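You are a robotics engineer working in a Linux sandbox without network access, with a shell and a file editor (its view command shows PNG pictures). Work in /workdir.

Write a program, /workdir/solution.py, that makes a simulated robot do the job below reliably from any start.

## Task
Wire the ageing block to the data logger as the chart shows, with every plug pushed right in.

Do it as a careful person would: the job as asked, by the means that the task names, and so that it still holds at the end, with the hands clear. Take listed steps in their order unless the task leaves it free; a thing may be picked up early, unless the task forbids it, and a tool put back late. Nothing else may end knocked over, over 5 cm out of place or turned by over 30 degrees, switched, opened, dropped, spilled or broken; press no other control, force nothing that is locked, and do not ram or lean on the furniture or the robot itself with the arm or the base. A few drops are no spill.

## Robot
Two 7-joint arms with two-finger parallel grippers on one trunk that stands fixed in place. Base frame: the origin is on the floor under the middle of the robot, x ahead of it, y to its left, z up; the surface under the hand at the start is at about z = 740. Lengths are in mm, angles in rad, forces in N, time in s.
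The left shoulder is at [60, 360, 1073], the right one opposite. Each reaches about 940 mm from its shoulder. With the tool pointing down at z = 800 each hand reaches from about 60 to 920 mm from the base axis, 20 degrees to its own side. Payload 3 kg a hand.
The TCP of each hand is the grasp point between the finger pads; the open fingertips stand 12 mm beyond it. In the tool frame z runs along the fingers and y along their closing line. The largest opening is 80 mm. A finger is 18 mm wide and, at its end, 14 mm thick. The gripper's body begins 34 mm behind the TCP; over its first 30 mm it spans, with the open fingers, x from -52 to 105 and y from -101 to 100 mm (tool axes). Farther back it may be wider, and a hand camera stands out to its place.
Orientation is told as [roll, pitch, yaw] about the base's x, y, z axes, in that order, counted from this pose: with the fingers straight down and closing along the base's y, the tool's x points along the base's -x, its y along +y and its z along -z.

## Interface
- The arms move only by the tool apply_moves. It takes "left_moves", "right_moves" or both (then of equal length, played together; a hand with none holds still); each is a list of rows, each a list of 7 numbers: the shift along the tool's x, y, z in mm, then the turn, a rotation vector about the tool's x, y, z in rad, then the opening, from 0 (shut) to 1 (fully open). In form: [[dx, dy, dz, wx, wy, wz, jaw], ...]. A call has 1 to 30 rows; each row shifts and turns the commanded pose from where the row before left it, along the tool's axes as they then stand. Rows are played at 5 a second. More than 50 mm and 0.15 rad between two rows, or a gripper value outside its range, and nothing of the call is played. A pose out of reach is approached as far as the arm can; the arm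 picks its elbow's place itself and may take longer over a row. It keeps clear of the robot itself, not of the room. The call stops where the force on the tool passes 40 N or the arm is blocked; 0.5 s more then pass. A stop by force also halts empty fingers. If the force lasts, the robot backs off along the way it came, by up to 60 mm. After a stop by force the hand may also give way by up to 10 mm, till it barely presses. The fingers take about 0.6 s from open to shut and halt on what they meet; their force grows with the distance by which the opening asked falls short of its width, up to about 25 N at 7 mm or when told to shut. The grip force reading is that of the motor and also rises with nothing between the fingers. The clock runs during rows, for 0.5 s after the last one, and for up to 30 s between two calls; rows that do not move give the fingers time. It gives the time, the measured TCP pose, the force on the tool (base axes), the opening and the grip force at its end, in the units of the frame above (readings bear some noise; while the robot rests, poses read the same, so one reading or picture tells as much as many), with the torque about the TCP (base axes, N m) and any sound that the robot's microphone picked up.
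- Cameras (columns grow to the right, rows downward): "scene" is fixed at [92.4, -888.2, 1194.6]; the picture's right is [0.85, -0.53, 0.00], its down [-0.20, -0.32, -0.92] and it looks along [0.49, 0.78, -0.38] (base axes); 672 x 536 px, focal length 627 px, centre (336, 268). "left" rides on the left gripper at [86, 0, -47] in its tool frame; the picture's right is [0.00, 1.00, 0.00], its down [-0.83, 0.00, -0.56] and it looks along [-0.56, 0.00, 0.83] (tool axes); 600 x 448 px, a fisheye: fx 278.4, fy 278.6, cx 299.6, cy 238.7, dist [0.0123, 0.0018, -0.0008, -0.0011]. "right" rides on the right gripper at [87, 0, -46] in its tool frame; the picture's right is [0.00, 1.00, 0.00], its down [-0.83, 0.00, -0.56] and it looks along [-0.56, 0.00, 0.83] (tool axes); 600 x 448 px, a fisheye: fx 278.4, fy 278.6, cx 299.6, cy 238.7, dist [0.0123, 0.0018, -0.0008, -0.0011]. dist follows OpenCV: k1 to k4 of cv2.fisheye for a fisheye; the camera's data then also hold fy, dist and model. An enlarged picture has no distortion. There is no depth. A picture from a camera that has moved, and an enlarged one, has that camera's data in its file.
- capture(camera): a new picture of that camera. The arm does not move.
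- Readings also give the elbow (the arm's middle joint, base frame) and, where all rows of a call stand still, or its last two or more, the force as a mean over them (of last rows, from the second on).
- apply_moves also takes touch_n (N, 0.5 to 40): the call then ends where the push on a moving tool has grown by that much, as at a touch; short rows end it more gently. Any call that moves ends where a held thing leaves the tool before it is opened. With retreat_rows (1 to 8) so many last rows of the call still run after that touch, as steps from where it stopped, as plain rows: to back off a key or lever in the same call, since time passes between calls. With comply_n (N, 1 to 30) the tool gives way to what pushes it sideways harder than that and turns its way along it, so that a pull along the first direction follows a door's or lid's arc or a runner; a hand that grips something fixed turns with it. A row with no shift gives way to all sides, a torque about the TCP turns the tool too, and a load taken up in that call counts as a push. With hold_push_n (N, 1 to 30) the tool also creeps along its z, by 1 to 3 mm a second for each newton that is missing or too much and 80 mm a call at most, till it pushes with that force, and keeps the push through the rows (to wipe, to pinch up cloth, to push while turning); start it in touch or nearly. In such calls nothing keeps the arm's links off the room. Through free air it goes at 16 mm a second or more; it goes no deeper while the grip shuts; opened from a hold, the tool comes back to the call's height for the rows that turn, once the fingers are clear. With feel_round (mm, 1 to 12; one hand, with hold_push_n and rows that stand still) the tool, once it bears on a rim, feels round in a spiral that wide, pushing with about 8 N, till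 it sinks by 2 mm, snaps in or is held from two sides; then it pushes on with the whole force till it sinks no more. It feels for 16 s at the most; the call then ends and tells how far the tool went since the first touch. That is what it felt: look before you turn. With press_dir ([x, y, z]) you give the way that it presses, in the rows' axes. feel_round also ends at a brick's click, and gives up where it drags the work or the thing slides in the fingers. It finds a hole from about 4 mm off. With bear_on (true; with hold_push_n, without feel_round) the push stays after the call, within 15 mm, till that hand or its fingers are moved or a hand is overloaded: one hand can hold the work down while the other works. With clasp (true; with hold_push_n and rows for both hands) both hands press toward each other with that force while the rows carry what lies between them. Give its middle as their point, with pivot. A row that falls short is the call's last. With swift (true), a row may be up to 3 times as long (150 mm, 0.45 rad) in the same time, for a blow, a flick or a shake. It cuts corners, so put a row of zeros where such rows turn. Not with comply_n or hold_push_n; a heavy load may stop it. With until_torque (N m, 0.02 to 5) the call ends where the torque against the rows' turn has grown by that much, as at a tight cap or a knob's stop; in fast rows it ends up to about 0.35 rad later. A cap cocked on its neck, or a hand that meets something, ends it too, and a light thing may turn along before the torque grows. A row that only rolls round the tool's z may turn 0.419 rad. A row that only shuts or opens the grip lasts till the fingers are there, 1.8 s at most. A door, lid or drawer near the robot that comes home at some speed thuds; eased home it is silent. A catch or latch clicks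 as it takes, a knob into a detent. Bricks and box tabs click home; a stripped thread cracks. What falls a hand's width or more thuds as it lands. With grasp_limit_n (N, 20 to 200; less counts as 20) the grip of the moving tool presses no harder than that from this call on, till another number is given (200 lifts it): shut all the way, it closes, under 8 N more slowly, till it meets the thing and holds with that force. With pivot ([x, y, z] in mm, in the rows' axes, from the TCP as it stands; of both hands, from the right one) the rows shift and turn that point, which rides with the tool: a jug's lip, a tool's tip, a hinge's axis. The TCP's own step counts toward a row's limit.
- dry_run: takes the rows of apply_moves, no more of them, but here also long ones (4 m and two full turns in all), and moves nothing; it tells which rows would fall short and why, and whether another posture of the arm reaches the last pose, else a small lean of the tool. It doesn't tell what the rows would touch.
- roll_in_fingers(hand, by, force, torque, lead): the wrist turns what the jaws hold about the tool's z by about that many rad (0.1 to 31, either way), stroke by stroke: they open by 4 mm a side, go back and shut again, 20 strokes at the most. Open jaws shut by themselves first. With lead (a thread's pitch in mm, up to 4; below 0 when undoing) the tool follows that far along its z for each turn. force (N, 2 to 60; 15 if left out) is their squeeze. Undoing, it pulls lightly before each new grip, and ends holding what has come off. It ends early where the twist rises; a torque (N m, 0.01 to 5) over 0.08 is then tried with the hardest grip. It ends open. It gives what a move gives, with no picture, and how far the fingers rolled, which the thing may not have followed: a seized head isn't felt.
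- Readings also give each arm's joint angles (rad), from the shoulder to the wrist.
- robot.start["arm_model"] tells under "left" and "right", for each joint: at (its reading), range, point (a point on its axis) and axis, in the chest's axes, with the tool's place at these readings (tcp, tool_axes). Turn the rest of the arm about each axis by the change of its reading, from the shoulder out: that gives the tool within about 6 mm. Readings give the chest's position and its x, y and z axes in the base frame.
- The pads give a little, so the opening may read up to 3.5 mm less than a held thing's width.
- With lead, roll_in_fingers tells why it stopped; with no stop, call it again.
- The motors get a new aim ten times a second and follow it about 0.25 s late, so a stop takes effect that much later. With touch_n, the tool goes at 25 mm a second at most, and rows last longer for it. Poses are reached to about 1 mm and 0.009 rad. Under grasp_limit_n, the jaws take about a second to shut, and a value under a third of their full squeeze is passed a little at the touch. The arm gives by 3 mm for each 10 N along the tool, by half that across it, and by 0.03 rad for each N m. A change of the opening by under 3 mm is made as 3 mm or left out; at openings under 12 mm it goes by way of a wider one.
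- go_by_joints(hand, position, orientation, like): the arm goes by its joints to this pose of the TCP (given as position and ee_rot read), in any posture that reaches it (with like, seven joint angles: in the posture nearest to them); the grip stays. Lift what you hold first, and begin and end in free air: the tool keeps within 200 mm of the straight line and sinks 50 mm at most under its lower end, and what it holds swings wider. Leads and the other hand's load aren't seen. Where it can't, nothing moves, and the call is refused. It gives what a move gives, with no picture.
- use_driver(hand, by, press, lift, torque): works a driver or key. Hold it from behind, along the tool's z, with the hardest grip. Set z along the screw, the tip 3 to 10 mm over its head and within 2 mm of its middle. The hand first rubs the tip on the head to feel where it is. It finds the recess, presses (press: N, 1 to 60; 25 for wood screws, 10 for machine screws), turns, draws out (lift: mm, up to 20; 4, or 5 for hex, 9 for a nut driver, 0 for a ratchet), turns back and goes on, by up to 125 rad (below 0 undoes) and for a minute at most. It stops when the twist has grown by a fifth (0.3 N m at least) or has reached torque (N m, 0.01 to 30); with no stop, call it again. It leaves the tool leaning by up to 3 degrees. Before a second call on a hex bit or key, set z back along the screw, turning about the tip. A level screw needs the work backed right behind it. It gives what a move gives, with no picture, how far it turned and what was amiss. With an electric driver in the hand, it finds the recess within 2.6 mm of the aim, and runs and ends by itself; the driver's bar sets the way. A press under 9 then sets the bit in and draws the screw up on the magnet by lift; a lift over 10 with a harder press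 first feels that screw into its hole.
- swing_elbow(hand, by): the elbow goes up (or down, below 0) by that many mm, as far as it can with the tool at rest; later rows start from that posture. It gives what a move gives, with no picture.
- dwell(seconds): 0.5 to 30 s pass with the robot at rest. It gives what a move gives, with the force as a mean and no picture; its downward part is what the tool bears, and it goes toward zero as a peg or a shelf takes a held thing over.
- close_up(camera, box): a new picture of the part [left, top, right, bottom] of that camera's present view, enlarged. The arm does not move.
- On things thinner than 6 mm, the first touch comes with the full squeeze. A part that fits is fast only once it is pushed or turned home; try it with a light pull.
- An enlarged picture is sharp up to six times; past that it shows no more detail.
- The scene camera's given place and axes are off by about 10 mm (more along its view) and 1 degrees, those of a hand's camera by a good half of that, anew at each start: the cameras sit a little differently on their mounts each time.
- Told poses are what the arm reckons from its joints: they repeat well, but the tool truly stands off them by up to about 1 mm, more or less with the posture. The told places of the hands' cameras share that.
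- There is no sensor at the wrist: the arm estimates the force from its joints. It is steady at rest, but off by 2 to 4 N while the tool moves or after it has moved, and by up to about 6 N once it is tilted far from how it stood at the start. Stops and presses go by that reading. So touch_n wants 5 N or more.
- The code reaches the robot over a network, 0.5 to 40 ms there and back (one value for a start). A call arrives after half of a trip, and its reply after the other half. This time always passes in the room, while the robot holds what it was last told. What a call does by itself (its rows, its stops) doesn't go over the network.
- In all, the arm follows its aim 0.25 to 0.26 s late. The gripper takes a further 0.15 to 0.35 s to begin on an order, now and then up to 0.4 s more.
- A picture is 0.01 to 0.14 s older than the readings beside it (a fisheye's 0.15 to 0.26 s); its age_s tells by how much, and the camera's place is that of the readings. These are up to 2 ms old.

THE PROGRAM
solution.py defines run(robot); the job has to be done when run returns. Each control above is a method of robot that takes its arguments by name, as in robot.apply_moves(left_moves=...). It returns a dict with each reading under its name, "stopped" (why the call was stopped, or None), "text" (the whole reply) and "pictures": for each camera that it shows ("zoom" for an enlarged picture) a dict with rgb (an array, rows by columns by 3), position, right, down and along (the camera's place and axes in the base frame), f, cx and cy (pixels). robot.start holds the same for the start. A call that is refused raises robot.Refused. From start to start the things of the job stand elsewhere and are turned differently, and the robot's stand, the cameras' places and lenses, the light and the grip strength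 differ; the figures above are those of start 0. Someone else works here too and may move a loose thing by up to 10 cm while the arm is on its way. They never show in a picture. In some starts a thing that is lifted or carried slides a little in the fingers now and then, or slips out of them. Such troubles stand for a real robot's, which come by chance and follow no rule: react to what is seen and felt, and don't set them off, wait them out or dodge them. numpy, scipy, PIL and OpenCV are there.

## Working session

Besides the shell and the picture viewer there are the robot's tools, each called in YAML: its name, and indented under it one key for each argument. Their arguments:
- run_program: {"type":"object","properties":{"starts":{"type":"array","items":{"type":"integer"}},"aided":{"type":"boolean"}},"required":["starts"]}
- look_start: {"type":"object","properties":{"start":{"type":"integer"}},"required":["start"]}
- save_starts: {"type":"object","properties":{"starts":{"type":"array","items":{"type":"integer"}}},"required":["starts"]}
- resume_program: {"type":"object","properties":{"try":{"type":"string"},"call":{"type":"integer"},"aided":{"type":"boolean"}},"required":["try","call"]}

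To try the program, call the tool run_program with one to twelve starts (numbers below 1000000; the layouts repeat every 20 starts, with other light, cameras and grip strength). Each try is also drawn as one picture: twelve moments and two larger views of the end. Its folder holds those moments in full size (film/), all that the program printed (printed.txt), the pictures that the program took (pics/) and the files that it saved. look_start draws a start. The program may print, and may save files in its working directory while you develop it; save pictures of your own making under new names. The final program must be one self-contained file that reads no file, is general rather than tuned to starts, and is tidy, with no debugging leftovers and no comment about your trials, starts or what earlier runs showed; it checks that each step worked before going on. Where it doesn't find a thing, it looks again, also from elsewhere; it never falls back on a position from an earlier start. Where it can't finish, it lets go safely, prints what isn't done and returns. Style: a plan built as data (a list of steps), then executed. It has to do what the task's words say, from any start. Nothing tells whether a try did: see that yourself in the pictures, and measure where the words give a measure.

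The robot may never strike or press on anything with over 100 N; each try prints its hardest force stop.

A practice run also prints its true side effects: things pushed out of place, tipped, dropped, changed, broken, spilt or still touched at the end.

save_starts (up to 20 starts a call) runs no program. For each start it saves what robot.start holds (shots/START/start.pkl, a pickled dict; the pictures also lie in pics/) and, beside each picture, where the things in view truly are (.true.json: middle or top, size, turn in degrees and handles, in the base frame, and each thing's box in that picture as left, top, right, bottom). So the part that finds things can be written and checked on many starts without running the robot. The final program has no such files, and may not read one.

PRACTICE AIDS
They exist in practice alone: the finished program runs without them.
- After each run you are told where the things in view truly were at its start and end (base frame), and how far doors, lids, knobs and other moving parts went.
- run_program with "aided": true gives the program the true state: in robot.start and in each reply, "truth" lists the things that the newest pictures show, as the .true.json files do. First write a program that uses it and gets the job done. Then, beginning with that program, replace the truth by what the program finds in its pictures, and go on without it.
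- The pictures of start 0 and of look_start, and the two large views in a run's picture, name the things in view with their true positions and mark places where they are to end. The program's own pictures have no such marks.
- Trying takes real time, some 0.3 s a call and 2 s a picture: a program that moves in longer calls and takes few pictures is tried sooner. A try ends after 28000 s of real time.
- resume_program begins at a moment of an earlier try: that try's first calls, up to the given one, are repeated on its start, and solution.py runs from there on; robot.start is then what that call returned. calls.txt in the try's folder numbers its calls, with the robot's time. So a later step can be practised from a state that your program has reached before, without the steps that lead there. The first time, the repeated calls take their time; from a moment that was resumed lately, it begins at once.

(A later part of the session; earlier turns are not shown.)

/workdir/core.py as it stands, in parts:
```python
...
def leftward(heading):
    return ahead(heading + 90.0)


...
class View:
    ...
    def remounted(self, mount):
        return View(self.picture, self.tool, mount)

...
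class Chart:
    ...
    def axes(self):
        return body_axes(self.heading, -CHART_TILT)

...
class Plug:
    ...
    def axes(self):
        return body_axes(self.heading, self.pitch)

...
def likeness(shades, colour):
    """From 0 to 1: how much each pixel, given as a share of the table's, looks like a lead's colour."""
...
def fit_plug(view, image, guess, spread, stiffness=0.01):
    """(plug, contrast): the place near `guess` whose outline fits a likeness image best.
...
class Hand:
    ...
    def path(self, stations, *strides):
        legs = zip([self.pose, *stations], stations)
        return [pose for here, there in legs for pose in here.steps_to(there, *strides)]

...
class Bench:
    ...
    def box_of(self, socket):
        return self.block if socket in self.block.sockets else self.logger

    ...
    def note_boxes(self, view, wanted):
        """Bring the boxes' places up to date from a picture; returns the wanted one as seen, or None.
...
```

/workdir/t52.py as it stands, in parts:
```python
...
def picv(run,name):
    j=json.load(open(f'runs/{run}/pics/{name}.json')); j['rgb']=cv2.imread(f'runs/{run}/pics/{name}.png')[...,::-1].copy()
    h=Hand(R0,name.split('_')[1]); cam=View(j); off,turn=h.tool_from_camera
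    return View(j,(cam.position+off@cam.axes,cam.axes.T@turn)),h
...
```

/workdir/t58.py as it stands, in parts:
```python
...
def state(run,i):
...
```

run_program:
  starts: [400,401,404,405,406,407,408,411,412,413,416,419]

```text
start 400: the program ran to its end; ended at 699 s after 428 calls; force stops 0; side effects: none; picture: runs/064_start400/film.png
truly, at the start (base frame, mm): red lead middle [504.0, -344.0, 742.0]; red plug middle [645.0, -335.0, 746.0], turned -96.0 degrees; red plug middle [639.0, -384.0, 746.0], turned -97.0 degrees; yellow lead middle [456.0, 398.0, 742.0]; yellow plug middle [597.0, 382.0, 746.0], turned -107.0 degrees; yellow plug middle [582.0, 334.0, 746.0], turned -107.0 degrees; green lead middle [561.0, -12.0, 742.0]; green plug middle [545.0, -156.0, 746.0], turned 151.0 degrees; green plug middle [502.0, -131.0, 746.0], turned 151.0 degrees; blue lead middle [442.0, 282.0, 742.0]; blue plug middle [581.0, 261.0, 746.0], turned -109.0 degrees; blue plug middle [565.0, 214.0, 746.0], turned -109.0 degrees; black lead middle [530.0, -558.0, 742.0]; black plug middle [638.0, -467.0, 746.0], turned -60.0 degrees; black plug middle [663.0, -510.0, 746.0], turned -60.0 degrees; data logger middle [701.0, -190.0, 790.0], turned -101.0 degrees
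truly, at the end (base frame, mm): red lead middle [497.0, -9.0, 766.0]; red plug middle [580.0, 127.0, 785.0], turned -89.0 degrees; red plug middle [596.0, -145.0, 785.0], turned -89.0 degrees; yellow lead middle [473.0, -14.0, 764.0]; yellow plug middle [594.0, -106.0, 785.0], turned -88.0 degrees; yellow plug middle [580.0, 87.0, 785.0], turned -89.0 degrees; green lead middle [525.0, -54.0, 759.0]; green plug middle [598.0, -226.0, 785.0], turned -88.0 degrees; green plug middle [581.0, 47.0, 785.0], turned -88.0 degrees; blue lead middle [496.0, -132.0, 764.0]; blue plug middle [599.0, -265.0, 785.0], turned -88.0 degrees; blue plug middle [582.0, 7.0, 785.0], turned -89.0 degrees; black lead middle [469.0, -119.0, 763.0]; black plug middle [597.0, -185.0, 785.0], turned -88.0 degrees; black plug middle [583.0, -32.0, 785.0], turned -89.0 degrees
chart: A-red-2 B-yellow-1 C-green-4 D-blue-5 E-black-3
done: every plug snapped in and is seen in its socket

start 401: the program ran to its end; ended at 833 s after 449 calls; force stops 0; side effects: none; picture: runs/064_start401/film.png
truly, at the start (base frame, mm): red lead middle [716.0, -345.0, 742.0]; red plug middle [854.0, -314.0, 746.0], turned -88.0 degrees; red plug middle [856.0, -364.0, 746.0], turned -88.0 degrees; yellow lead middle [587.0, 423.0, 742.0]; yellow plug middle [725.0, 393.0, 746.0], turned -112.0 degrees; yellow plug middle [706.0, 347.0, 746.0], turned -112.0 degrees; green lead middle [595.0, -128.0, 742.0]; green plug middle [583.0, -269.0, 746.0], turned 165.0 degrees; green plug middle [534.0, -256.0, 746.0], turned 165.0 degrees; blue lead middle [695.0, 302.0, 742.0]; blue plug middle [834.0, 274.0, 746.0], turned -111.0 degrees; blue plug middle [815.0, 228.0, 746.0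], turned -112.0 degrees; black lead middle [620.0, -513.0, 742.0]; black plug middle [754.0, -466.0, 746.0], turned -81.0 degrees; black plug middle [762.0, -515.0, 746.0], turned -81.0 degrees; ageing block middle [807.0, 50.0, 800.0], turned -89.0 degrees
truly, at the end (base frame, mm): red lead middle [616.0, -26.0, 772.0]; red plug middle [732.0, 129.0, 785.0], turned 91.0 degrees; red plug middle [677.0, -182.0, 785.0], turned -88.0 degrees; yellow lead middle [608.0, -15.0, 765.0]; yellow plug middle [676.0, -142.0, 785.0], turned -88.0 degrees; yellow plug middle [733.0, 89.0, 785.0], turned -89.0 degrees; green lead middle [624.0, -99.0, 765.0]; green plug middle [679.0, -261.0, 785.0], turned -89.0 degrees; green plug middle [733.0, 49.0, 785.0], turned -89.0 degrees; blue lead middle [627.0, -144.0, 771.0]; blue plug middle [734.0, 9.0, 785.0], turned -89.0 degrees; blue plug middle [680.0, -302.0, 785.0], turned -89.0 degrees; black lead middle [595.0, -112.0, 767.0]; black plug middle [678.0, -221.0, 785.0], turned -89.0 degrees; black plug middle [734.0, -31.0, 785.0], turned -90.0 degrees
chart: A-red-2 B-yellow-1 C-green-4 D-blue-5 E-black-3
connect red A: the red lead lies where the hands get at neither plug nor cord
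connect red A: the red lead lies where the hands get at neither plug nor cord
connect red A: the left arm stopped: stopped in row 6 (left hand): the held thing left the tool; the commanded pose is now the measured one
done: every plug snapped in and is seen in its socket

start 404: the program ran to its end; ended at 699 s after 374 calls; force stops 0; side effects: none; picture: runs/064_start404/film.png
truly, at the start (base frame, mm): red lead middle [654.0, -289.0, 742.0]; red plug middle [798.0, -296.0, 746.0], turned -110.0 degrees; red plug middle [781.0, -343.0, 746.0], turned -110.0 degrees; yellow lead middle [601.0, 388.0, 742.0]; yellow plug middle [731.0, 442.0, 746.0], turned -78.0 degrees; yellow plug middle [742.0, 393.0, 746.0], turned -78.0 degrees; green lead middle [567.0, -2.0, 742.0]; green plug middle [555.0, -146.0, 746.0], turned 155.0 degrees; green plug middle [510.0, -125.0, 746.0], turned 155.0 degrees; blue lead middle [457.0, 242.0, 742.0]; blue plug middle [576.0, 318.0, 746.0], turned -67.0 degrees; blue plug middle [595.0, 272.0, 746.0], turned -67.0 degrees; black lead middle [523.0, -399.0, 742.0]; black plug middle [663.0, -413.0, 746.0], turned -106.0 degrees; black plug middle [650.0, -461.0, 746.0], turned -106.0 degrees; ageing block middle [657.0, 105.0, 800.0], turned -80.0 degrees
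truly, at the end (base frame, mm): red lead middle [511.0, 34.0, 765.0]; red plug middle [578.0, 176.0, 785.0], turned -83.0 degrees; red plug middle [605.0, -97.0, 785.0], turned -90.0 degrees; yellow lead middle [482.0, 33.0, 763.0]; yellow plug middle [605.0, -57.0, 785.0], turned -90.0 degrees; yellow plug middle [583.0, 136.0, 785.0], turned -82.0 degrees; green lead middle [482.0, -54.0, 755.0]; green plug middle [588.0, 96.0, 785.0], turned -82.0 degrees; green plug middle [606.0, -177.0, 785.0], turned -89.0 degrees; blue lead middle [511.0, -87.0, 764.0]; blue plug middle [593.0, 57.0, 785.0], turned -83.0 degrees; blue plug middle [606.0, -217.0, 785.0], turned -90.0 degrees; black lead middle [483.0, -74.0, 763.0]; black plug middle [606.0, -137.0, 785.0], turned -90.0 degrees; black plug middle [599.0, 17.0, 785.0], turned -83.0 degrees
chart: A-red-2 B-yellow-1 C-green-4 D-blue-5 E-black-3
done: every plug snapped in and is seen in its socket

start 405: the program ran to its end; ended at 723 s after 386 calls; force stops 0; side effects: none; picture: runs/064_start405/film.png
truly, at the start (base frame, mm): red lead middle [621.0, -279.0, 742.0]; red plug middle [762.0, -275.0, 746.0], turned -98.0 degrees; red plug middle [755.0, -324.0, 746.0], turned -98.0 degrees; yellow lead middle [482.0, 355.0, 744.0]; yellow plug middle [583.0, 451.0, 746.0], turned -55.0 degrees; yellow plug middle [613.0, 411.0, 746.0], turned -55.0 degrees; green lead middle [554.0, -36.0, 742.0]; green plug middle [492.0, -163.0, 746.0], turned 144.0 degrees; green plug middle [452.0, -133.0, 746.0], turned 144.0 degrees; blue lead middle [441.0, 358.0, 743.0]; blue plug middle [573.0, 312.0, 747.0], turned -119.0 degrees; blue plug middle [552.0, 270.0, 746.0], turned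 -121.0 degrees; black lead middle [486.0, -324.0, 742.0]; black plug middle [627.0, -321.0, 746.0], turned -99.0 degrees; black plug middle [619.0, -371.0, 746.0], turned -99.0 degrees; data logger middle [670.0, -93.0, 790.0], turned -95.0 degrees
truly, at the end (base frame, mm): red lead middle [536.0, 97.0, 769.0]; red plug middle [624.0, 235.0, 785.0], turned 87.0 degrees; red plug middle [606.0, -49.0, 785.0], turned -93.0 degrees; yellow lead middle [504.0, 100.0, 766.0]; yellow plug middle [608.0, -10.0, 785.0], turned -93.0 degrees; yellow plug middle [623.0, 195.0, 785.0], turned -93.0 degrees; green lead middle [536.0, 34.0, 762.0]; green plug middle [600.0, -129.0, 785.0], turned -94.0 degrees; green plug middle [621.0, 155.0, 785.0], turned -93.0 degrees; blue lead middle [518.0, -19.0, 760.0]; blue plug middle [598.0, -168.0, 785.0], turned -96.0 degrees; blue plug middle [619.0, 115.0, 785.0], turned -93.0 degrees; black lead middle [491.0, -2.0, 762.0]; black plug middle [603.0, -89.0, 785.0], turned -94.0 degrees; black plug middle [617.0, 75.0, 785.0], turned -93.0 degrees
chart: A-red-2 B-yellow-1 C-green-4 D-blue-5 E-black-3
done: every plug snapped in and is seen in its socket

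start 406: the program ran to its end; ended at 772 s after 418 calls; force stops 1, the hardest at 40 N; side effects: none; picture: runs/064_start406/film.png
truly, at the start (base frame, mm): red lead middle [548.0, -290.0, 742.0]; red plug middle [682.0, -245.0, 746.0], turned -82.0 degrees; red plug middle [689.0, -295.0, 746.0], turned -82.0 degrees; yellow lead middle [523.0, 515.0, 742.0]; yellow plug middle [662.0, 493.0, 746.0], turned -110.0 degrees; yellow plug middle [646.0, 445.0, 746.0], turned -110.0 degrees; green lead middle [605.0, 32.0, 742.0]; green plug middle [555.0, -100.0, 746.0], turned 149.0 degrees; green plug middle [512.0, -75.0, 746.0], turned 149.0 degrees; blue lead middle [604.0, 355.0, 742.0]; blue plug middle [745.0, 345.0, 746.0], turned -104.0 degrees; blue plug middle [733.0, 297.0, 746.0], turned -104.0 degrees; black lead middle [697.0, -363.0, 742.0]; black plug middle [789.0, -256.0, 746.0], turned -51.0 degrees; black plug middle [821.0, -295.0, 746.0], turned -51.0 degrees; ageing block middle [729.0, 148.0, 800.0], turned -84.0 degrees
truly, at the end (base frame, mm): red lead middle [588.0, 56.0, 768.0]; red plug middle [713.0, -79.0, 785.0], turned -83.0 degrees; red plug middle [648.0, 220.0, 785.0], turned -85.0 degrees; yellow lead middle [571.0, 51.0, 766.0]; yellow plug middle [708.0, -39.0, 785.0], turned -83.0 degrees; yellow plug middle [652.0, 180.0, 785.0], turned -84.0 degrees; green lead middle [610.0, -22.0, 762.0]; green plug middle [722.0, -158.0, 785.0], turned -84.0 degrees; green plug middle [657.0, 140.0, 785.0], turned -84.0 degrees; blue lead middle [612.0, -64.0, 768.0]; blue plug middle [661.0, 100.0, 785.0], turned -84.0 degrees; blue plug middle [726.0, -198.0, 785.0], turned -84.0 degrees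; black lead middle [584.0, -27.0, 765.0]; black plug middle [665.0, 61.0, 785.0], turned -84.0 degrees; black plug middle [717.0, -118.0, 785.0], turned -84.0 degrees
chart: A-red-2 B-yellow-1 C-green-4 D-blue-5 E-black-3
connect blue 5: the fingers met something above the blue plug
done: every plug snapped in and is seen in its socket

start 407: the program ran to its end; ended at 946 s after 543 calls; force stops 0; side effects: none; picture: runs/064_start407/film.png
truly, at the start (base frame, mm): red lead middle [594.0, -300.0, 742.0]; red plug middle [726.0, -249.0, 746.0], turned -79.0 degrees; red plug middle [735.0, -298.0, 746.0], turned -79.0 degrees; yellow lead middle [452.0, 292.0, 740.0]; yellow plug middle [590.0, 322.0, 746.0], turned -88.0 degrees; yellow plug middle [591.0, 272.0, 746.0], turned -88.0 degrees; green lead middle [612.0, 82.0, 742.0]; green plug middle [551.0, -46.0, 746.0], turned 145.0 degrees; green plug middle [510.0, -17.0, 746.0], turned 144.0 degrees; blue lead middle [666.0, 309.0, 748.0]; blue plug middle [797.0, 357.0, 746.0], turned -80.0 degrees; blue plug middle [806.0, 307.0, 746.0], turned -80.0 degrees; black lead middle [728.0, -462.0, 742.0]; black plug middle [828.0, -361.0, 746.0], turned -55.0 degrees; black plug middle [857.0, -402.0, 746.0], turned -55.0 degrees; ageing block middle [729.0, 155.0, 800.0], turned -91.0 degrees
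truly, at the end (base frame, mm): red lead middle [568.0, 99.0, 766.0]; red plug middle [656.0, 235.0, 785.0], turned -91.0 degrees; red plug middle [656.0, -48.0, 785.0], turned -93.0 degrees; yellow lead middle [546.0, 56.0, 767.0]; yellow plug middle [655.0, 194.0, 785.0], turned -88.0 degrees; yellow plug middle [658.0, -8.0, 785.0], turned -93.0 degrees; green lead middle [618.0, 51.0, 759.0]; green plug middle [653.0, -128.0, 785.0], turned -93.0 degrees; green plug middle [656.0, 155.0, 785.0], turned -90.0 degrees; blue lead middle [561.0, -24.0, 770.0]; blue plug middle [651.0, -168.0, 785.0], turned -93.0 degrees; blue plug middle [655.0, 115.0, 785.0], turned -90.0 degrees; black lead middle [531.0, -15.0, 774.0]; black plug middle [655.0, -88.0, 785.0], turned -93.0 degrees; black plug middle [655.0, 75.0, 785.0], turned -90.0 degrees
chart: A-red-2 B-yellow-1 C-green-4 D-blue-5 E-black-3
the yellow plug is no longer in socket 1
connect red A: the right arm stopped: stopped in row 5 (right hand): the held thing left the tool; the commanded pose is now the measured one
done: every plug snapped in and is seen in its socket

start 408: the program ran to its end; ended at 1235 s after 679 calls; force stops 0; side effects: none; picture: runs/064_start408/film.png
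truly, at the start (base frame, mm): red lead middle [638.0, -278.0, 744.0]; red plug middle [778.0, -246.0, 746.0], turned -91.0 degrees; red plug middle [775.0, -297.0, 746.0], turned -87.0 degrees; yellow lead middle [610.0, 454.0, 742.0]; yellow plug middle [750.0, 464.0, 746.0], turned -96.0 degrees; yellow plug middle [745.0, 414.0, 746.0], turned -96.0 degrees; green lead middle [581.0, 150.0, 742.0]; green plug middle [606.0, 6.0, 746.0], turned -177.0 degrees; green plug middle [557.0, 16.0, 746.0], turned -179.0 degrees; blue lead middle [537.0, 227.0, 743.0]; blue plug middle [672.0, 260.0, 746.0], turned -95.0 degrees; blue plug middle [679.0, 204.0, 747.0], turned -82.0 degrees; black lead middle [565.0, -283.0, 744.0]; black plug middle [698.0, -328.0, 747.0], turned -119.0 degrees; black plug middle [677.0, -369.0, 746.0], turned -120.0 degrees; ageing block middle [808.0, 150.0, 800.0], turned -77.0 degrees
truly, at the end (base frame, mm): red lead middle [646.0, 47.0, 760.0]; red plug middle [718.0, -104.0, 785.0], turned -82.0 degrees; red plug middle [718.0, 211.0, 785.0], turned -76.0 degrees; yellow lead middle [617.0, 48.0, 763.0]; yellow plug middle [713.0, -64.0, 785.0], turned -83.0 degrees; yellow plug middle [727.0, 173.0, 785.0], turned -76.0 degrees; green lead middle [650.0, -32.0, 759.0]; green plug middle [728.0, -183.0, 785.0], turned -83.0 degrees; green plug middle [737.0, 133.0, 785.0], turned -76.0 degrees; blue lead middle [653.0, -71.0, 770.0]; blue plug middle [733.0, -222.0, 785.0], turned -83.0 degrees; blue plug middle [746.0, 95.0, 785.0], turned -76.0 degrees; black lead middle [632.0, -59.0, 767.0]; black plug middle [723.0, -143.0, 785.0], turned -83.0 degrees; black plug middle [755.0, 56.0, 785.0], turned -76.0 degrees
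chart: A-red-2 B-yellow-1 C-green-4 D-blue-5 E-black-3
connect green C: the left arm stopped: stopped in row 5 (left hand): the held thing left the tool; the commanded pose is now the measured one
connect green 4: the fingers met something above the green plug
connect red A: the fingers shut to 13 mm, not as on the red plug that was seen
connect black 3: the fingers met something above the black plug
done: every plug snapped in and is seen in its socket

start 411: the program ran to its end; ended at 1195 s after 624 calls; force stops 2, the hardest at 51 N; side effects: none; picture: runs/064_start411/film.png
truly, at the start (base frame, mm): red lead middle [533.0, -304.0, 742.0]; red plug middle [664.0, -251.0, 746.0], turned -78.0 degrees; red plug middle [675.0, -300.0, 746.0], turned -78.0 degrees; yellow lead middle [763.0, 317.0, 743.0]; yellow plug middle [906.0, 301.0, 746.0], turned -102.0 degrees; yellow plug middle [886.0, 255.0, 746.0], turned -104.0 degrees; green lead middle [625.0, -10.0, 742.0]; green plug middle [670.0, -144.0, 746.0], turned -172.0 degrees; green plug middle [620.0, -151.0, 746.0], turned -172.0 degrees; blue lead middle [626.0, 270.0, 742.0]; blue plug middle [761.0, 315.0, 746.0], turned -84.0 degrees; blue plug middle [766.0, 264.0, 746.0], turned -83.0 degrees; black lead middle [731.0, -522.0, 742.0]; black plug middle [833.0, -424.0, 746.0], turned -56.0 degrees; black plug middle [860.0, -465.0, 746.0], turned -56.0 degrees; ageing block middle [770.0, 96.0, 800.0], turned -92.0 degrees
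truly, at the end (base frame, mm): red lead middle [637.0, 14.0, 769.0]; red plug middle [765.0, -125.0, 785.0], turned -89.0 degrees; red plug middle [701.0, 174.0, 785.0], turned -89.0 degrees; yellow lead middle [628.0, 13.0, 769.0]; yellow plug middle [702.0, 134.0, 785.0], turned 92.0 degrees; yellow plug middle [764.0, -85.0, 785.0], turned 92.0 degrees; green lead middle [659.0, -63.0, 762.0]; green plug middle [767.0, -205.0, 785.0], turned -88.0 degrees; green plug middle [703.0, 94.0, 785.0], turned -88.0 degrees; blue lead middle [673.0, -110.0, 772.0]; blue plug middle [705.0, 54.0, 785.0], turned -88.0 degrees; blue plug middle [768.0, -245.0, 785.0], turned -89.0 degrees; black lead middle [625.0, -100.0, 769.0]; black plug middle [766.0, -165.0, 785.0], turned -89.0 degrees; black plug middle [706.0, 15.0, 785.0], turned -89.0 degrees
chart: A-red-2 B-yellow-1 C-green-4 D-blue-5 E-black-3
connect green C: the right hand did not get hold of the green plug in the other one
done: every plug snapped in and is seen in its socket

start 412: the program ran to its end; ended at 820 s after 420 calls; force stops 3, the hardest at 40 N; side effects: none; picture: runs/064_start412/film.png
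truly, at the start (base frame, mm): red lead middle [413.0, -392.0, 742.0]; red plug middle [521.0, -301.0, 746.0], turned -60.0 degrees; red plug middle [546.0, -345.0, 746.0], turned -60.0 degrees; yellow lead middle [587.0, 338.0, 742.0]; yellow plug middle [727.0, 348.0, 746.0], turned -96.0 degrees; yellow plug middle [722.0, 299.0, 746.0], turned -96.0 degrees; green lead middle [420.0, -48.0, 742.0]; green plug middle [468.0, -181.0, 746.0], turned -170.0 degrees; green plug middle [419.0, -190.0, 746.0], turned -170.0 degrees; blue lead middle [361.0, 188.0, 741.0]; blue plug middle [499.0, 215.0, 746.0], turned -89.0 degrees; blue plug middle [500.0, 165.0, 746.0], turned -89.0 degrees; black lead middle [603.0, -401.0, 742.0]; black plug middle [742.0, -376.0, 746.0], turned -90.0 degrees; black plug middle [742.0, -426.0, 746.0], turned -90.0 degrees; ageing block middle [621.0, 57.0, 800.0], turned -84.0 degrees
truly, at the end (base frame, mm): red lead middle [465.0, -40.0, 772.0]; red plug middle [580.0, -186.0, 785.0], turned -87.0 degrees; red plug middle [540.0, 128.0, 785.0], turned -84.0 degrees; yellow lead middle [452.0, -40.0, 770.0]; yellow plug middle [578.0, -146.0, 785.0], turned -87.0 degrees; yellow plug middle [544.0, 88.0, 785.0], turned -84.0 degrees; green lead middle [457.0, -118.0, 760.0]; green plug middle [548.0, 48.0, 785.0], turned -83.0 degrees; green plug middle [583.0, -266.0, 785.0], turned -88.0 degrees; blue lead middle [485.0, -154.0, 767.0]; blue plug middle [585.0, -305.0, 785.0], turned -88.0 degrees; blue plug middle [553.0, 9.0, 785.0], turned -84.0 degrees; black lead middle [462.0, -136.0, 770.0]; black plug middle [557.0, -31.0, 785.0], turned -84.0 degrees; black plug middle [582.0, -225.0, 785.0], turned -88.0 degrees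; data logger middle [654.0, -223.0, 790.0], turned -88.0 degrees
chart: A-red-2 B-yellow-1 C-green-4 D-blue-5 E-black-3
done: every plug snapped in and is seen in its socket

start 413: the program ran to its end; ended at 638 s after 352 calls; force stops 0; side effects: none; picture: runs/064_start413/film.png
truly, at the start (base frame, mm): red lead middle [487.0, -306.0, 742.0]; red plug middle [629.0, -305.0, 746.0], turned -100.0 degrees; red plug middle [620.0, -354.0, 746.0], turned -100.0 degrees; yellow lead middle [521.0, 243.0, 742.0]; yellow plug middle [652.0, 295.0, 746.0], turned -79.0 degrees; yellow plug middle [662.0, 246.0, 746.0], turned -79.0 degrees; green lead middle [562.0, -112.0, 742.0]; green plug middle [555.0, -253.0, 746.0], turned 167.0 degrees; green plug middle [506.0, -242.0, 746.0], turned 167.0 degrees; blue lead middle [689.0, 139.0, 742.0]; blue plug middle [823.0, 185.0, 746.0], turned -81.0 degrees; blue plug middle [830.0, 135.0, 746.0], turned -81.0 degrees; black lead middle [497.0, -457.0, 742.0]; black plug middle [637.0, -474.0, 746.0], turned -107.0 degrees; black plug middle [622.0, -522.0, 746.0], turned -107.0 degrees; ageing block middle [780.0, -10.0, 800.0], turned -92.0 degrees
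truly, at the end (base frame, mm): red lead middle [608.0, -60.0, 763.0]; red plug middle [700.0, -201.0, 785.0], turned -94.0 degrees; red plug middle [710.0, 72.0, 785.0], turned -92.0 degrees; yellow lead middle [592.0, -59.0, 763.0]; yellow plug middle [703.0, -161.0, 785.0], turned -94.0 degrees; yellow plug middle [709.0, 32.0, 785.0], turned -92.0 degrees; green lead middle [584.0, -140.0, 757.0]; green plug middle [707.0, -8.0, 785.0], turned -90.0 degrees; green plug middle [695.0, -281.0, 785.0], turned -93.0 degrees; blue lead middle [605.0, -178.0, 765.0]; blue plug middle [693.0, -321.0, 785.0], turned -94.0 degrees; blue plug middle [706.0, -48.0, 785.0], turned -93.0 degrees; black lead middle [579.0, -162.0, 764.0]; black plug middle [698.0, -241.0, 785.0], turned -93.0 degrees; black plug middle [705.0, -88.0, 785.0], turned -92.0 degrees
chart: A-red-2 B-yellow-1 C-green-4 D-blue-5 E-black-3
done: every plug snapped in and is seen in its socket

start 416: the program ran to its end; ended at 799 s after 440 calls; force stops 2, the hardest at 40 N; side effects: none; picture: runs/064_start416/film.png
truly, at the start (base frame, mm): red lead middle [334.0, -247.0, 742.0]; red plug middle [467.0, -200.0, 746.0], turned -81.0 degrees; red plug middle [475.0, -249.0, 746.0], turned -81.0 degrees; yellow lead middle [512.0, 455.0, 742.0]; yellow plug middle [653.0, 458.0, 746.0], turned -99.0 degrees; yellow plug middle [645.0, 408.0, 746.0], turned -99.0 degrees; green lead middle [417.0, 178.0, 742.0]; green plug middle [431.0, 37.0, 746.0], turned 175.0 degrees; green plug middle [381.0, 41.0, 746.0], turned 175.0 degrees; blue lead middle [567.0, 317.0, 742.0]; blue plug middle [702.0, 359.0, 746.0], turned -83.0 degrees; blue plug middle [708.0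, 310.0, 746.0], turned -83.0 degrees; black lead middle [428.0, -330.0, 742.0]; black plug middle [566.0, -361.0, 746.0], turned -113.0 degrees; black plug middle [546.0, -407.0, 746.0], turned -113.0 degrees; ageing block middle [602.0, 143.0, 800.0], turned -85.0 degrees
truly, at the end (base frame, mm): red lead middle [433.0, 76.0, 763.0]; red plug middle [537.0, -55.0, 785.0], turned -91.0 degrees; red plug middle [523.0, 216.0, 785.0], turned -85.0 degrees; yellow lead middle [416.0, 76.0, 763.0]; yellow plug middle [537.0, -15.0, 785.0], turned -91.0 degrees; yellow plug middle [526.0, 176.0, 785.0], turned -84.0 degrees; green lead middle [416.0, -3.0, 757.0]; green plug middle [530.0, 136.0, 785.0], turned -85.0 degrees; green plug middle [536.0, -135.0, 785.0], turned -90.0 degrees; blue lead middle [488.0, -10.0, 784.0]; blue plug middle [536.0, -175.0, 785.0], turned -90.0 degrees; blue plug middle [533.0, 96.0, 785.0], turned 95.0 degrees; black lead middle [416.0, -29.0, 763.0]; black plug middle [537.0, -95.0, 785.0], turned -90.0 degrees; black plug middle [536.0, 57.0, 785.0], turned -85.0 degrees
calibrate right: the ageing block or the data logger was not found
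chart: A-red-2 B-yellow-1 C-green-4 D-blue-5 E-black-3
done: every plug snapped in and is seen in its socket

start 419: the program ran to its end; ended at 847 s after 467 calls; force stops 2, the hardest at 40 N; side effects: none; picture: runs/064_start419/film.png
truly, at the start (base frame, mm): red lead middle [423.0, -350.0, 743.0]; red plug middle [563.0, -361.0, 746.0], turned -105.0 degrees; red plug middle [550.0, -410.0, 746.0], turned -105.0 degrees; yellow lead middle [372.0, 400.0, 742.0]; yellow plug middle [505.0, 353.0, 746.0], turned -120.0 degrees; yellow plug middle [481.0, 310.0, 746.0], turned -120.0 degrees; green lead middle [422.0, -141.0, 742.0]; green plug middle [464.0, -275.0, 746.0], turned -173.0 degrees; green plug middle [415.0, -282.0, 746.0], turned -173.0 degrees; blue lead middle [459.0, 250.0, 742.0]; blue plug middle [599.0, 269.0, 746.0], turned -93.0 degrees; blue plug middle [597.0, 219.0, 746.0], turned -93.0 degrees; black lead middle [548.0, -350.0, 742.0]; black plug middle [690.0, -351.0, 746.0], turned -100.0 degrees; black plug middle [681.0, -400.0, 746.0], turned -100.0 degrees; ageing block middle [677.0, 44.0, 800.0], turned -97.0 degrees
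truly, at the end (base frame, mm): red lead middle [511.0, -1.0, 767.0]; red plug middle [614.0, 132.0, 785.0], turned -96.0 degrees; red plug middle [583.0, -144.0, 785.0], turned -93.0 degrees; yellow lead middle [486.0, 7.0, 764.0]; yellow plug middle [586.0, -104.0, 785.0], turned -94.0 degrees; yellow plug middle [610.0, 92.0, 785.0], turned -97.0 degrees; green lead middle [529.0, -103.0, 777.0]; green plug middle [605.0, 53.0, 785.0], turned -98.0 degrees; green plug middle [577.0, -223.0, 785.0], turned -94.0 degrees; blue lead middle [504.0, -113.0, 769.0]; blue plug middle [575.0, -263.0, 785.0], turned -94.0 degrees; blue plug middle [600.0, 13.0, 785.0], turned -96.0 degrees; black lead middle [495.0, -82.0, 766.0]; black plug middle [596.0, -27.0, 785.0], turned 84.0 degrees; black plug middle [578.0, -183.0, 785.0], turned -94.0 degrees
chart: A-red-2 B-yellow-1 C-green-4 D-blue-5 E-black-3
the plug in socket 3 stands out by 4 mm
the plug in socket 3 stands out by 3 mm
connect black 3: the left arm stopped: stopped in row 6 (left hand): the force on the tool changed by as much as was asked; the commanded pose now lies on the row's line, as far along as the tool got
the plug in socket 3 stands out by 3 mm
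connect black 3: the left arm stopped: stopped in row 6 (left hand): the force on the tool changed by as much as was asked; the commanded pose now lies on the row's line, as far along as the tool got
done: every plug snapped in and is seen in its socket
```

```bash
cd /workdir && cat > e064.txt <<'EOF'
400: red 580 127 785, red 596 -145 785, yellow 594 -106 785, yellow 580 87 785, green 598 -226 785, green 581 47 785, blue 599 -265 785, blue 582 7 785, black 597 -185 785, black 583 -32 785
401: red 732 129 785, red 677 -182 785, yellow 676 -142 785, yellow 733 89 785, green 679 -261 785, green 733 49 785, blue 734 9 785, blue 680 -302 785, black 678 -221 785, black 734 -31 785
404: red 578 176 785, red 605 -97 785, yellow 605 -57 785, yellow 583 136 785, green 588 96 785, green 606 -177 785, blue 593 57 785, blue 606 -217 785, black 606 -137 785, black 599 17 785
405: red 624 235 785, red 606 -49 785, yellow 608 -10 785, yellow 623 195 785, green 600 -129 785, green 621 155 785, blue 598 -168 785, blue 619 115 785, black 603 -89 785, black 617 75 785
406: red 713 -79 785, red 648 220 785, yellow 708 -39 785, yellow 652 180 785, green 722 -158 785, green 657 140 785, blue 661 100 785, blue 726 -198 785, black 665 61 785, black 717 -118 785
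407: red 656 235 785, red 656 -48 785, yellow 655 194 785, yellow 658 -8 785, green 653 -128 785, green 656 155 785, blue 651 -168 785, blue 655 115 785, black 655 -88 785, black 655 75 785
408: red 718 -104 785, red 718 211 785, yellow 713 -64 785, yellow 727 173 785, green 728 -183 785, green 737 133 785, blue 733 -222 785, blue 746 95 785, black 723 -143 785, black 755 56 785
411: red 765 -125 785, red 701 174 785, yellow 702 134 785, yellow 764 -85 785, green 767 -205 785, green 703 94 785, blue 705 54 785, blue 768 -245 785, black 766 -165 785, black 706 15 785
412: red 580 -186 785, red 540 128 785, yellow 578 -146 785, yellow 544 88 785, green 548 48 785, green 583 -266 785, blue 585 -305 785, blue 553 9 785, black 557 -31 785, black 582 -225 785
413: red 700 -201 785, red 710 72 785, yellow 703 -161 785, yellow 709 32 785, green 707 -8 785, green 695 -281 785, blue 693 -321 785, blue 706 -48 785, black 698 -241 785, black 705 -88 785
416: red 537 -55 785, red 523 216 785, yellow 537 -15 785, yellow 526 176 785, green 530 136 785, green 536 -135 785, blue 536 -175 785, blue 533 96 785, black 537 -95 785, black 536 57 785
419: red 614 132 785, red 583 -144 785, yellow 586 -104 785, yellow 610 92 785, green 605 53 785, green 577 -223 785, blue 575 -263 785, blue 600 13 785, black 596 -27 785, black 578 -183 785
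EOF
python chk.py e064.txt; ls runs/064_start419/pics/*.png | xargs -n1 basename | tail -42 | tr '\n' ' '; tail -3 runs/064_start419/calls.txt
```

```text
400: ageing order True off-line 0.4 moved 0 [ 0. -0.] turned 0 | data l order True off-line 0.4 moved 32 [-31.   7.] turned 13 | 
401: ageing order True off-line 0.3 moved 1 [-1. -0.] turned -0 | data l order True off-line 0.0 moved 30 [  5. -30.] turned 4 | 
404: ageing order True off-line 0.4 moved 4 [4. 1.] turned -3 | data l order True off-line 0.4 moved 10 [-9.  3.] turned 5 | 
405: ageing order True off-line 0.4 moved 1 [ 1. -0.] turned 0 | data l order True off-line 0.4 moved 6 [ 6. -1.] turned 1 | 
406: ageing order True off-line 0.4 moved 0 [0. 0.] turned 0 | data l order True off-line 0.3 moved 17 [  7. -15.] turned 2 | 
407: ageing order True off-line 0.6 moved 1 [-1. -1.] turned 1 | data l order True off-line 0.4 moved 6 [-5.  2.] turned 4 | 
408: ageing order True off-line 0.2 moved 1 [-0.  1.] turned 0 | data l order True off-line 0.0 moved 34 [  8. -33.] turned 5 | 
411: ageing order True off-line 0.4 moved 6 [6. 1.] turned 4 | data l order True off-line 0.0 moved 24 [ 12. -21.] turned 3 | 
412: ageing order True off-line 0.4 moved 0 [-0.  0.] turned 0 | data l order True off-line 0.4 moved 31 [ -9. -29.] turned 5 | 
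413: ageing order True off-line 0.4 moved 1 [0. 1.] turned 0 | data l order True off-line 0.3 moved 14 [14.  0.] turned 0 | 
416: ageing order True off-line 0.4 moved 1 [ 0. -1.] turned -0 | data l order True off-line 0.4 moved 28 [28. -2.] turned 3 | 
419: ageing order True off-line 0.4 moved 1 [1. 0.] turned 0 | data l order True off-line 1.8 moved 8 [8. 1.] turned -4 | 
323_right.png 328_left.png 334_left.png 348_left.png 354_right.png 357_right.png 361_left.png 374_left.png 378_right.png 382_left.png 388_left.png 398_left.png 400_left.png 403_left.png 409_left.png 419_left.png 421_left.png 424_left.png 430_left.png 444_left.png 446_left.png 449_right.png 451_right.png 453_right.png 458_left.png 461_right.png 463_right.png 465_right.png 468_left.png 474_left.png 479_right.png 482_left.png 485_right.png 487_right.png 489_right.png 492_left.png 498_left.png 503_right.png 506_left.png 509_right.png 512_left.png 515_right.png 465 844.3 s apply_moves
466 844.3 s capture
467 847.4 s apply_moves
```

View /workdir/runs/064_start419/film.png

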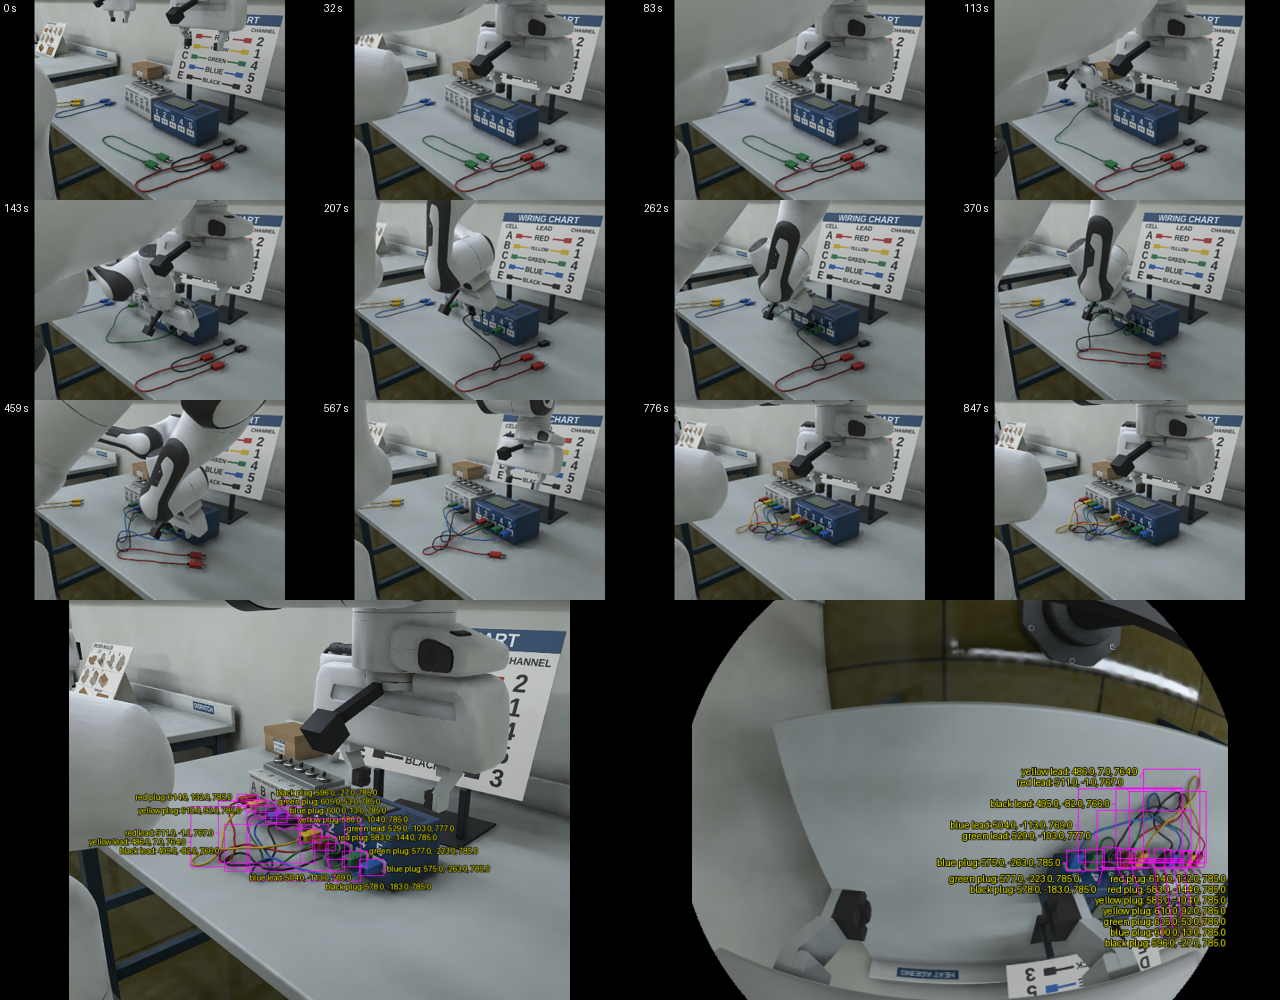

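```bash
cd /workdir && cat > t66.py <<'EOF'
from t58 import *
import sys
wiring=dict(red=('A','2'),yellow=('B','1'),green=('C','4'),blue=('D','5'),black=('E','3'))
col={s:c for c,ss in wiring.items() for s in ss}
run=sys.argv[1]; b=state(run,int(run.split('start')[1])%20); lo=int(sys.argv[2])
for f in sorted(glob.glob(f'runs/{run}/pics/*t.png'),key=lambda f:int(os.path.basename(f).split('_')[0])):
    name=os.path.basename(f)[:-4]
    if int(name.split('_')[0])<lo: continue
    v,h=picv(run,name); H=b.hands[h.name]; v=v.remounted(H.mount); p,A=v.tool
    if not(120<p[2]-740<185 and A[0,2]>-.1 and -300<p[1]<300): continue
    w=min(b.boxes,key=lambda x:abs((p-x.middle)@leftward(x.heading)))
    if not b.note_boxes(v,w): print(name,'no box'); continue
    w=b.box_of(w.sockets[0]); g=[]
    for s in w.sockets:
        seat=b.seat(s,col[s]); pl,c=fit_plug(v,likeness(v.rgb/H.shade,seat.colour),b.seat(s,seat.colour,4),(6,.5,.2,1,1))
        g.append(f'{s}:{(seat.centre-pl.centre)@seat.axes[:,0]:.1f}({c:.2f})' if c>.12 else f'{s}:-')
    print(name,p.round(),'lean %.0f'%np.degrees(np.arcsin(A[0,2])),*g)
EOF
python t66.py 064_start419 120 2>&1 | tail -50
```

```text
140_right [ 502. -190.  888.] lean 20 1:- 2:- 3:- 4:0.4(0.36) 5:-
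156_right [ 558. -190.  860.] lean 20 1:- 2:- 3:2.3(0.50) 4:1.0(0.42) 5:-
158_right [ 471. -191.  892.] lean 28 1:- 2:- 3:2.7(0.35) 4:0.1(0.44) 5:-
165_right [ 471. -192.  891.] lean 28 1:- 2:- 3:3.1(0.38) 4:0.7(0.39) 5:-
167_right [ 473. -191.  892.] lean 28 1:- 2:- 3:2.8(0.38) 4:-0.1(0.40) 5:-
174_right [ 472. -191.  891.] lean 28 1:- 2:- 3:3.1(0.44) 4:-0.4(0.36) 5:-
221_right [526. -18. 888.] lean 20 A:- B:- C:-0.9(0.39) D:- E:-
232_right [577. -24. 861.] lean 20 A:- B:- C:-0.5(0.40) D:- E:0.7(0.42)
234_right [ 474. -186.  892.] lean 28 1:- 2:- 3:2.0(0.35) 4:0.4(0.43) 5:-
241_right [ 475. -187.  891.] lean 28 1:- 2:- 3:2.2(0.34) 4:-0.2(0.42) 5:-
256_left [530.  21. 886.] lean 20 A:- B:- C:0.7(0.30) D:- E:0.3(0.25)
279_right [ 504. -259.  888.] lean 20 1:- 2:- 3:3.1(0.37) 4:-0.9(0.42) 5:-
296_right [ 559. -262.  861.] lean 20 1:- 2:- 3:2.1(0.44) 4:-0.1(0.45) 5:-0.2(0.40)
334_left [ 513. -139.  886.] lean 20 1:- 2:- 3:4.3(0.24) 4:0.8(0.31) 5:0.8(0.23)
388_left [543. 139. 887.] lean 20 A:- B:- C:0.9(0.28) D:0.9(0.27) E:0.7(0.40)
409_left [539. 100. 886.] lean 20 A:0.9(0.30) B:- C:0.6(0.35) D:0.9(0.29) E:1.7(0.28)
430_left [516. -99. 887.] lean 20 1:- 2:1.1(0.33) 3:5.0(0.38) 4:1.1(0.27) 5:0.8(0.22)
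446_left [550.  58. 899.] lean 15 A:0.5(0.24) B:0.9(0.22) C:1.1(0.33) D:1.1(0.23) E:0.4(0.26)
449_right [ 525. -180.  900.] lean 15 1:0.3(0.34) 2:-0.1(0.40) 3:5.6(0.39) 4:-0.2(0.38) 5:-0.4(0.25)
451_right [ 554. -182.  901.] lean 0 1:0.6(0.37) 2:0.3(0.45) 3:7.3(0.38) 4:0.4(0.48) 5:0.3(0.35)
453_right [ 495. -178.  901.] lean 25 1:0.9(0.36) 2:0.4(0.44) 3:3.9(0.44) 4:0.5(0.45) 5:0.5(0.33)
458_left [549.  59. 898.] lean 15 A:0.5(0.26) B:0.8(0.22) C:0.9(0.33) D:0.5(0.24) E:0.0(0.28)
461_right [ 523. -180.  901.] lean 15 1:-0.1(0.33) 2:-0.3(0.41) 3:5.4(0.36) 4:-0.1(0.41) 5:-0.6(0.28)
463_right [ 555. -182.  900.] lean -0 1:0.3(0.39) 2:0.2(0.47) 3:6.9(0.36) 4:0.5(0.49) 5:-0.0(0.38)
465_right [ 495. -178.  901.] lean 25 1:-0.3(0.33) 2:-1.2(0.43) 3:1.9(0.50) 4:-0.9(0.41) 5:-0.3(0.30)
468_left [ 479. -177.  888.] lean 27 1:0.7(0.27) 2:0.2(0.33) 3:2.6(0.42) 4:0.1(0.40) 5:-0.2(0.29)
479_right [ 479. -176.  892.] lean 28 1:-0.3(0.30) 2:-1.0(0.34) 3:2.8(0.46) 4:-1.2(0.37) 5:-1.4(0.30)
482_left [550.  59. 900.] lean 15 A:0.2(0.29) B:0.6(0.26) C:0.6(0.39) D:0.4(0.29) E:0.2(0.29)
485_right [ 524. -179.  901.] lean 15 1:0.4(0.31) 2:-0.2(0.30) 3:10.4(0.35) 4:0.3(0.37) 5:-0.7(0.25)
487_right [ 555. -181.  900.] lean -0 1:0.4(0.37) 2:-0.0(0.39) 3:3.1(0.44) 4:0.8(0.49) 5:0.2(0.36)
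489_right [ 495. -177.  901.] lean 25 1:0.2(0.36) 2:-0.9(0.34) 3:6.9(0.40) 4:-1.1(0.40) 5:-0.1(0.32)
492_left [ 480. -176.  888.] lean 28 1:0.3(0.25) 2:0.3(0.28) 3:3.8(0.48) 4:-0.4(0.31) 5:-0.5(0.26)
503_right [ 480. -176.  891.] lean 28 1:-0.6(0.34) 2:-0.4(0.37) 3:3.2(0.31) 4:-0.9(0.42) 5:-1.2(0.34)
506_left [550.  58. 899.] lean 15 A:0.2(0.28) B:0.4(0.25) C:0.3(0.38) D:0.3(0.26) E:-0.1(0.29)
509_right [ 525. -180.  901.] lean 15 1:0.2(0.35) 2:-0.3(0.33) 3:2.0(0.38) 4:0.2(0.41) 5:-0.3(0.30)
512_left [549.  59. 898.] lean 15 A:0.2(0.27) B:0.3(0.24) C:0.5(0.36) D:0.4(0.27) E:0.1(0.28)
515_right [ 525. -179.  900.] lean 15 1:-0.1(0.32) 2:0.0(0.32) 3:1.3(0.32) 4:0.1(0.39) 5:-0.4(0.27)
```

```bash
cd /workdir && sed -n 122,162p runs/064_start419/calls.txt | tr '\n' ';'; echo; python - <<'EOF'
import cv2,numpy as np
ims=[]
for n in('156_right','158_right','449_right','451_right','468_left','474_left'):
    im=cv2.imread(f'/workdir/runs/064_start419/pics/{n}.png')[60:360,150:450]
    im=cv2.resize(im,None,fx=1.8,fy=1.8,interpolation=cv2.INTER_CUBIC); cv2.putText(im,n,(5,20),0,.7,(0,255,255),2); ims.append(im)
cv2.imwrite('/workdir/v/m.png',np.vstack([np.hstack(ims[:3]),np.hstack(ims[3:])]))
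EOF
ls runs/064_start419/pics/*.png | xargs -n1 basename | sed -n 20,45p | tr '\n' ' '
```

```text
122 226.0 s apply_moves;123 226.9 s apply_moves;124 227.8 s apply_moves;125 228.8 s apply_moves;126 230.7 s apply_moves;127 232.7 s apply_moves;128 238.6 s apply_moves;129 240.9 s apply_moves;130 240.9 s capture;131 242.4 s apply_moves;132 242.4 s capture;133 244.9 s apply_moves;134 248.9 s apply_moves;135 250.2 s apply_moves;136 251.9 s apply_moves;137 253.7 s apply_moves;138 253.7 s capture;139 254.9 s apply_moves;140 254.9 s capture;141 257.0 s apply_moves;142 261.0 s apply_moves;143 262.5 s apply_moves;144 264.2 s apply_moves;145 265.9 s apply_moves;146 265.9 s capture;147 266.0 s dry_run;148 268.4 s apply_moves;149 268.4 s capture;150 269.8 s dry_run;151 272.5 s apply_moves;152 272.5 s capture;153 273.1 s dry_run;154 280.3 s apply_moves;155 280.3 s capture;156 281.9 s apply_moves;157 283.6 s apply_moves;158 285.5 s apply_moves;159 286.8 s apply_moves;160 292.8 s apply_moves;161 294.5 s apply_moves;162 296.0 s apply_moves;
063_left.png 073_left.png 077_right.png 082_left.png 090_left.png 099_left.png 104_right.png 107_right.png 113_right.png 127_right.png 130_right.png 133_right.png 140_right.png 156_right.png 158_right.png 165_right.png 167_right.png 174_right.png 177_right.png 180_right.png 184_right.png 198_right.png 200_right.png 205_left.png 221_right.png 230_left.png 
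```

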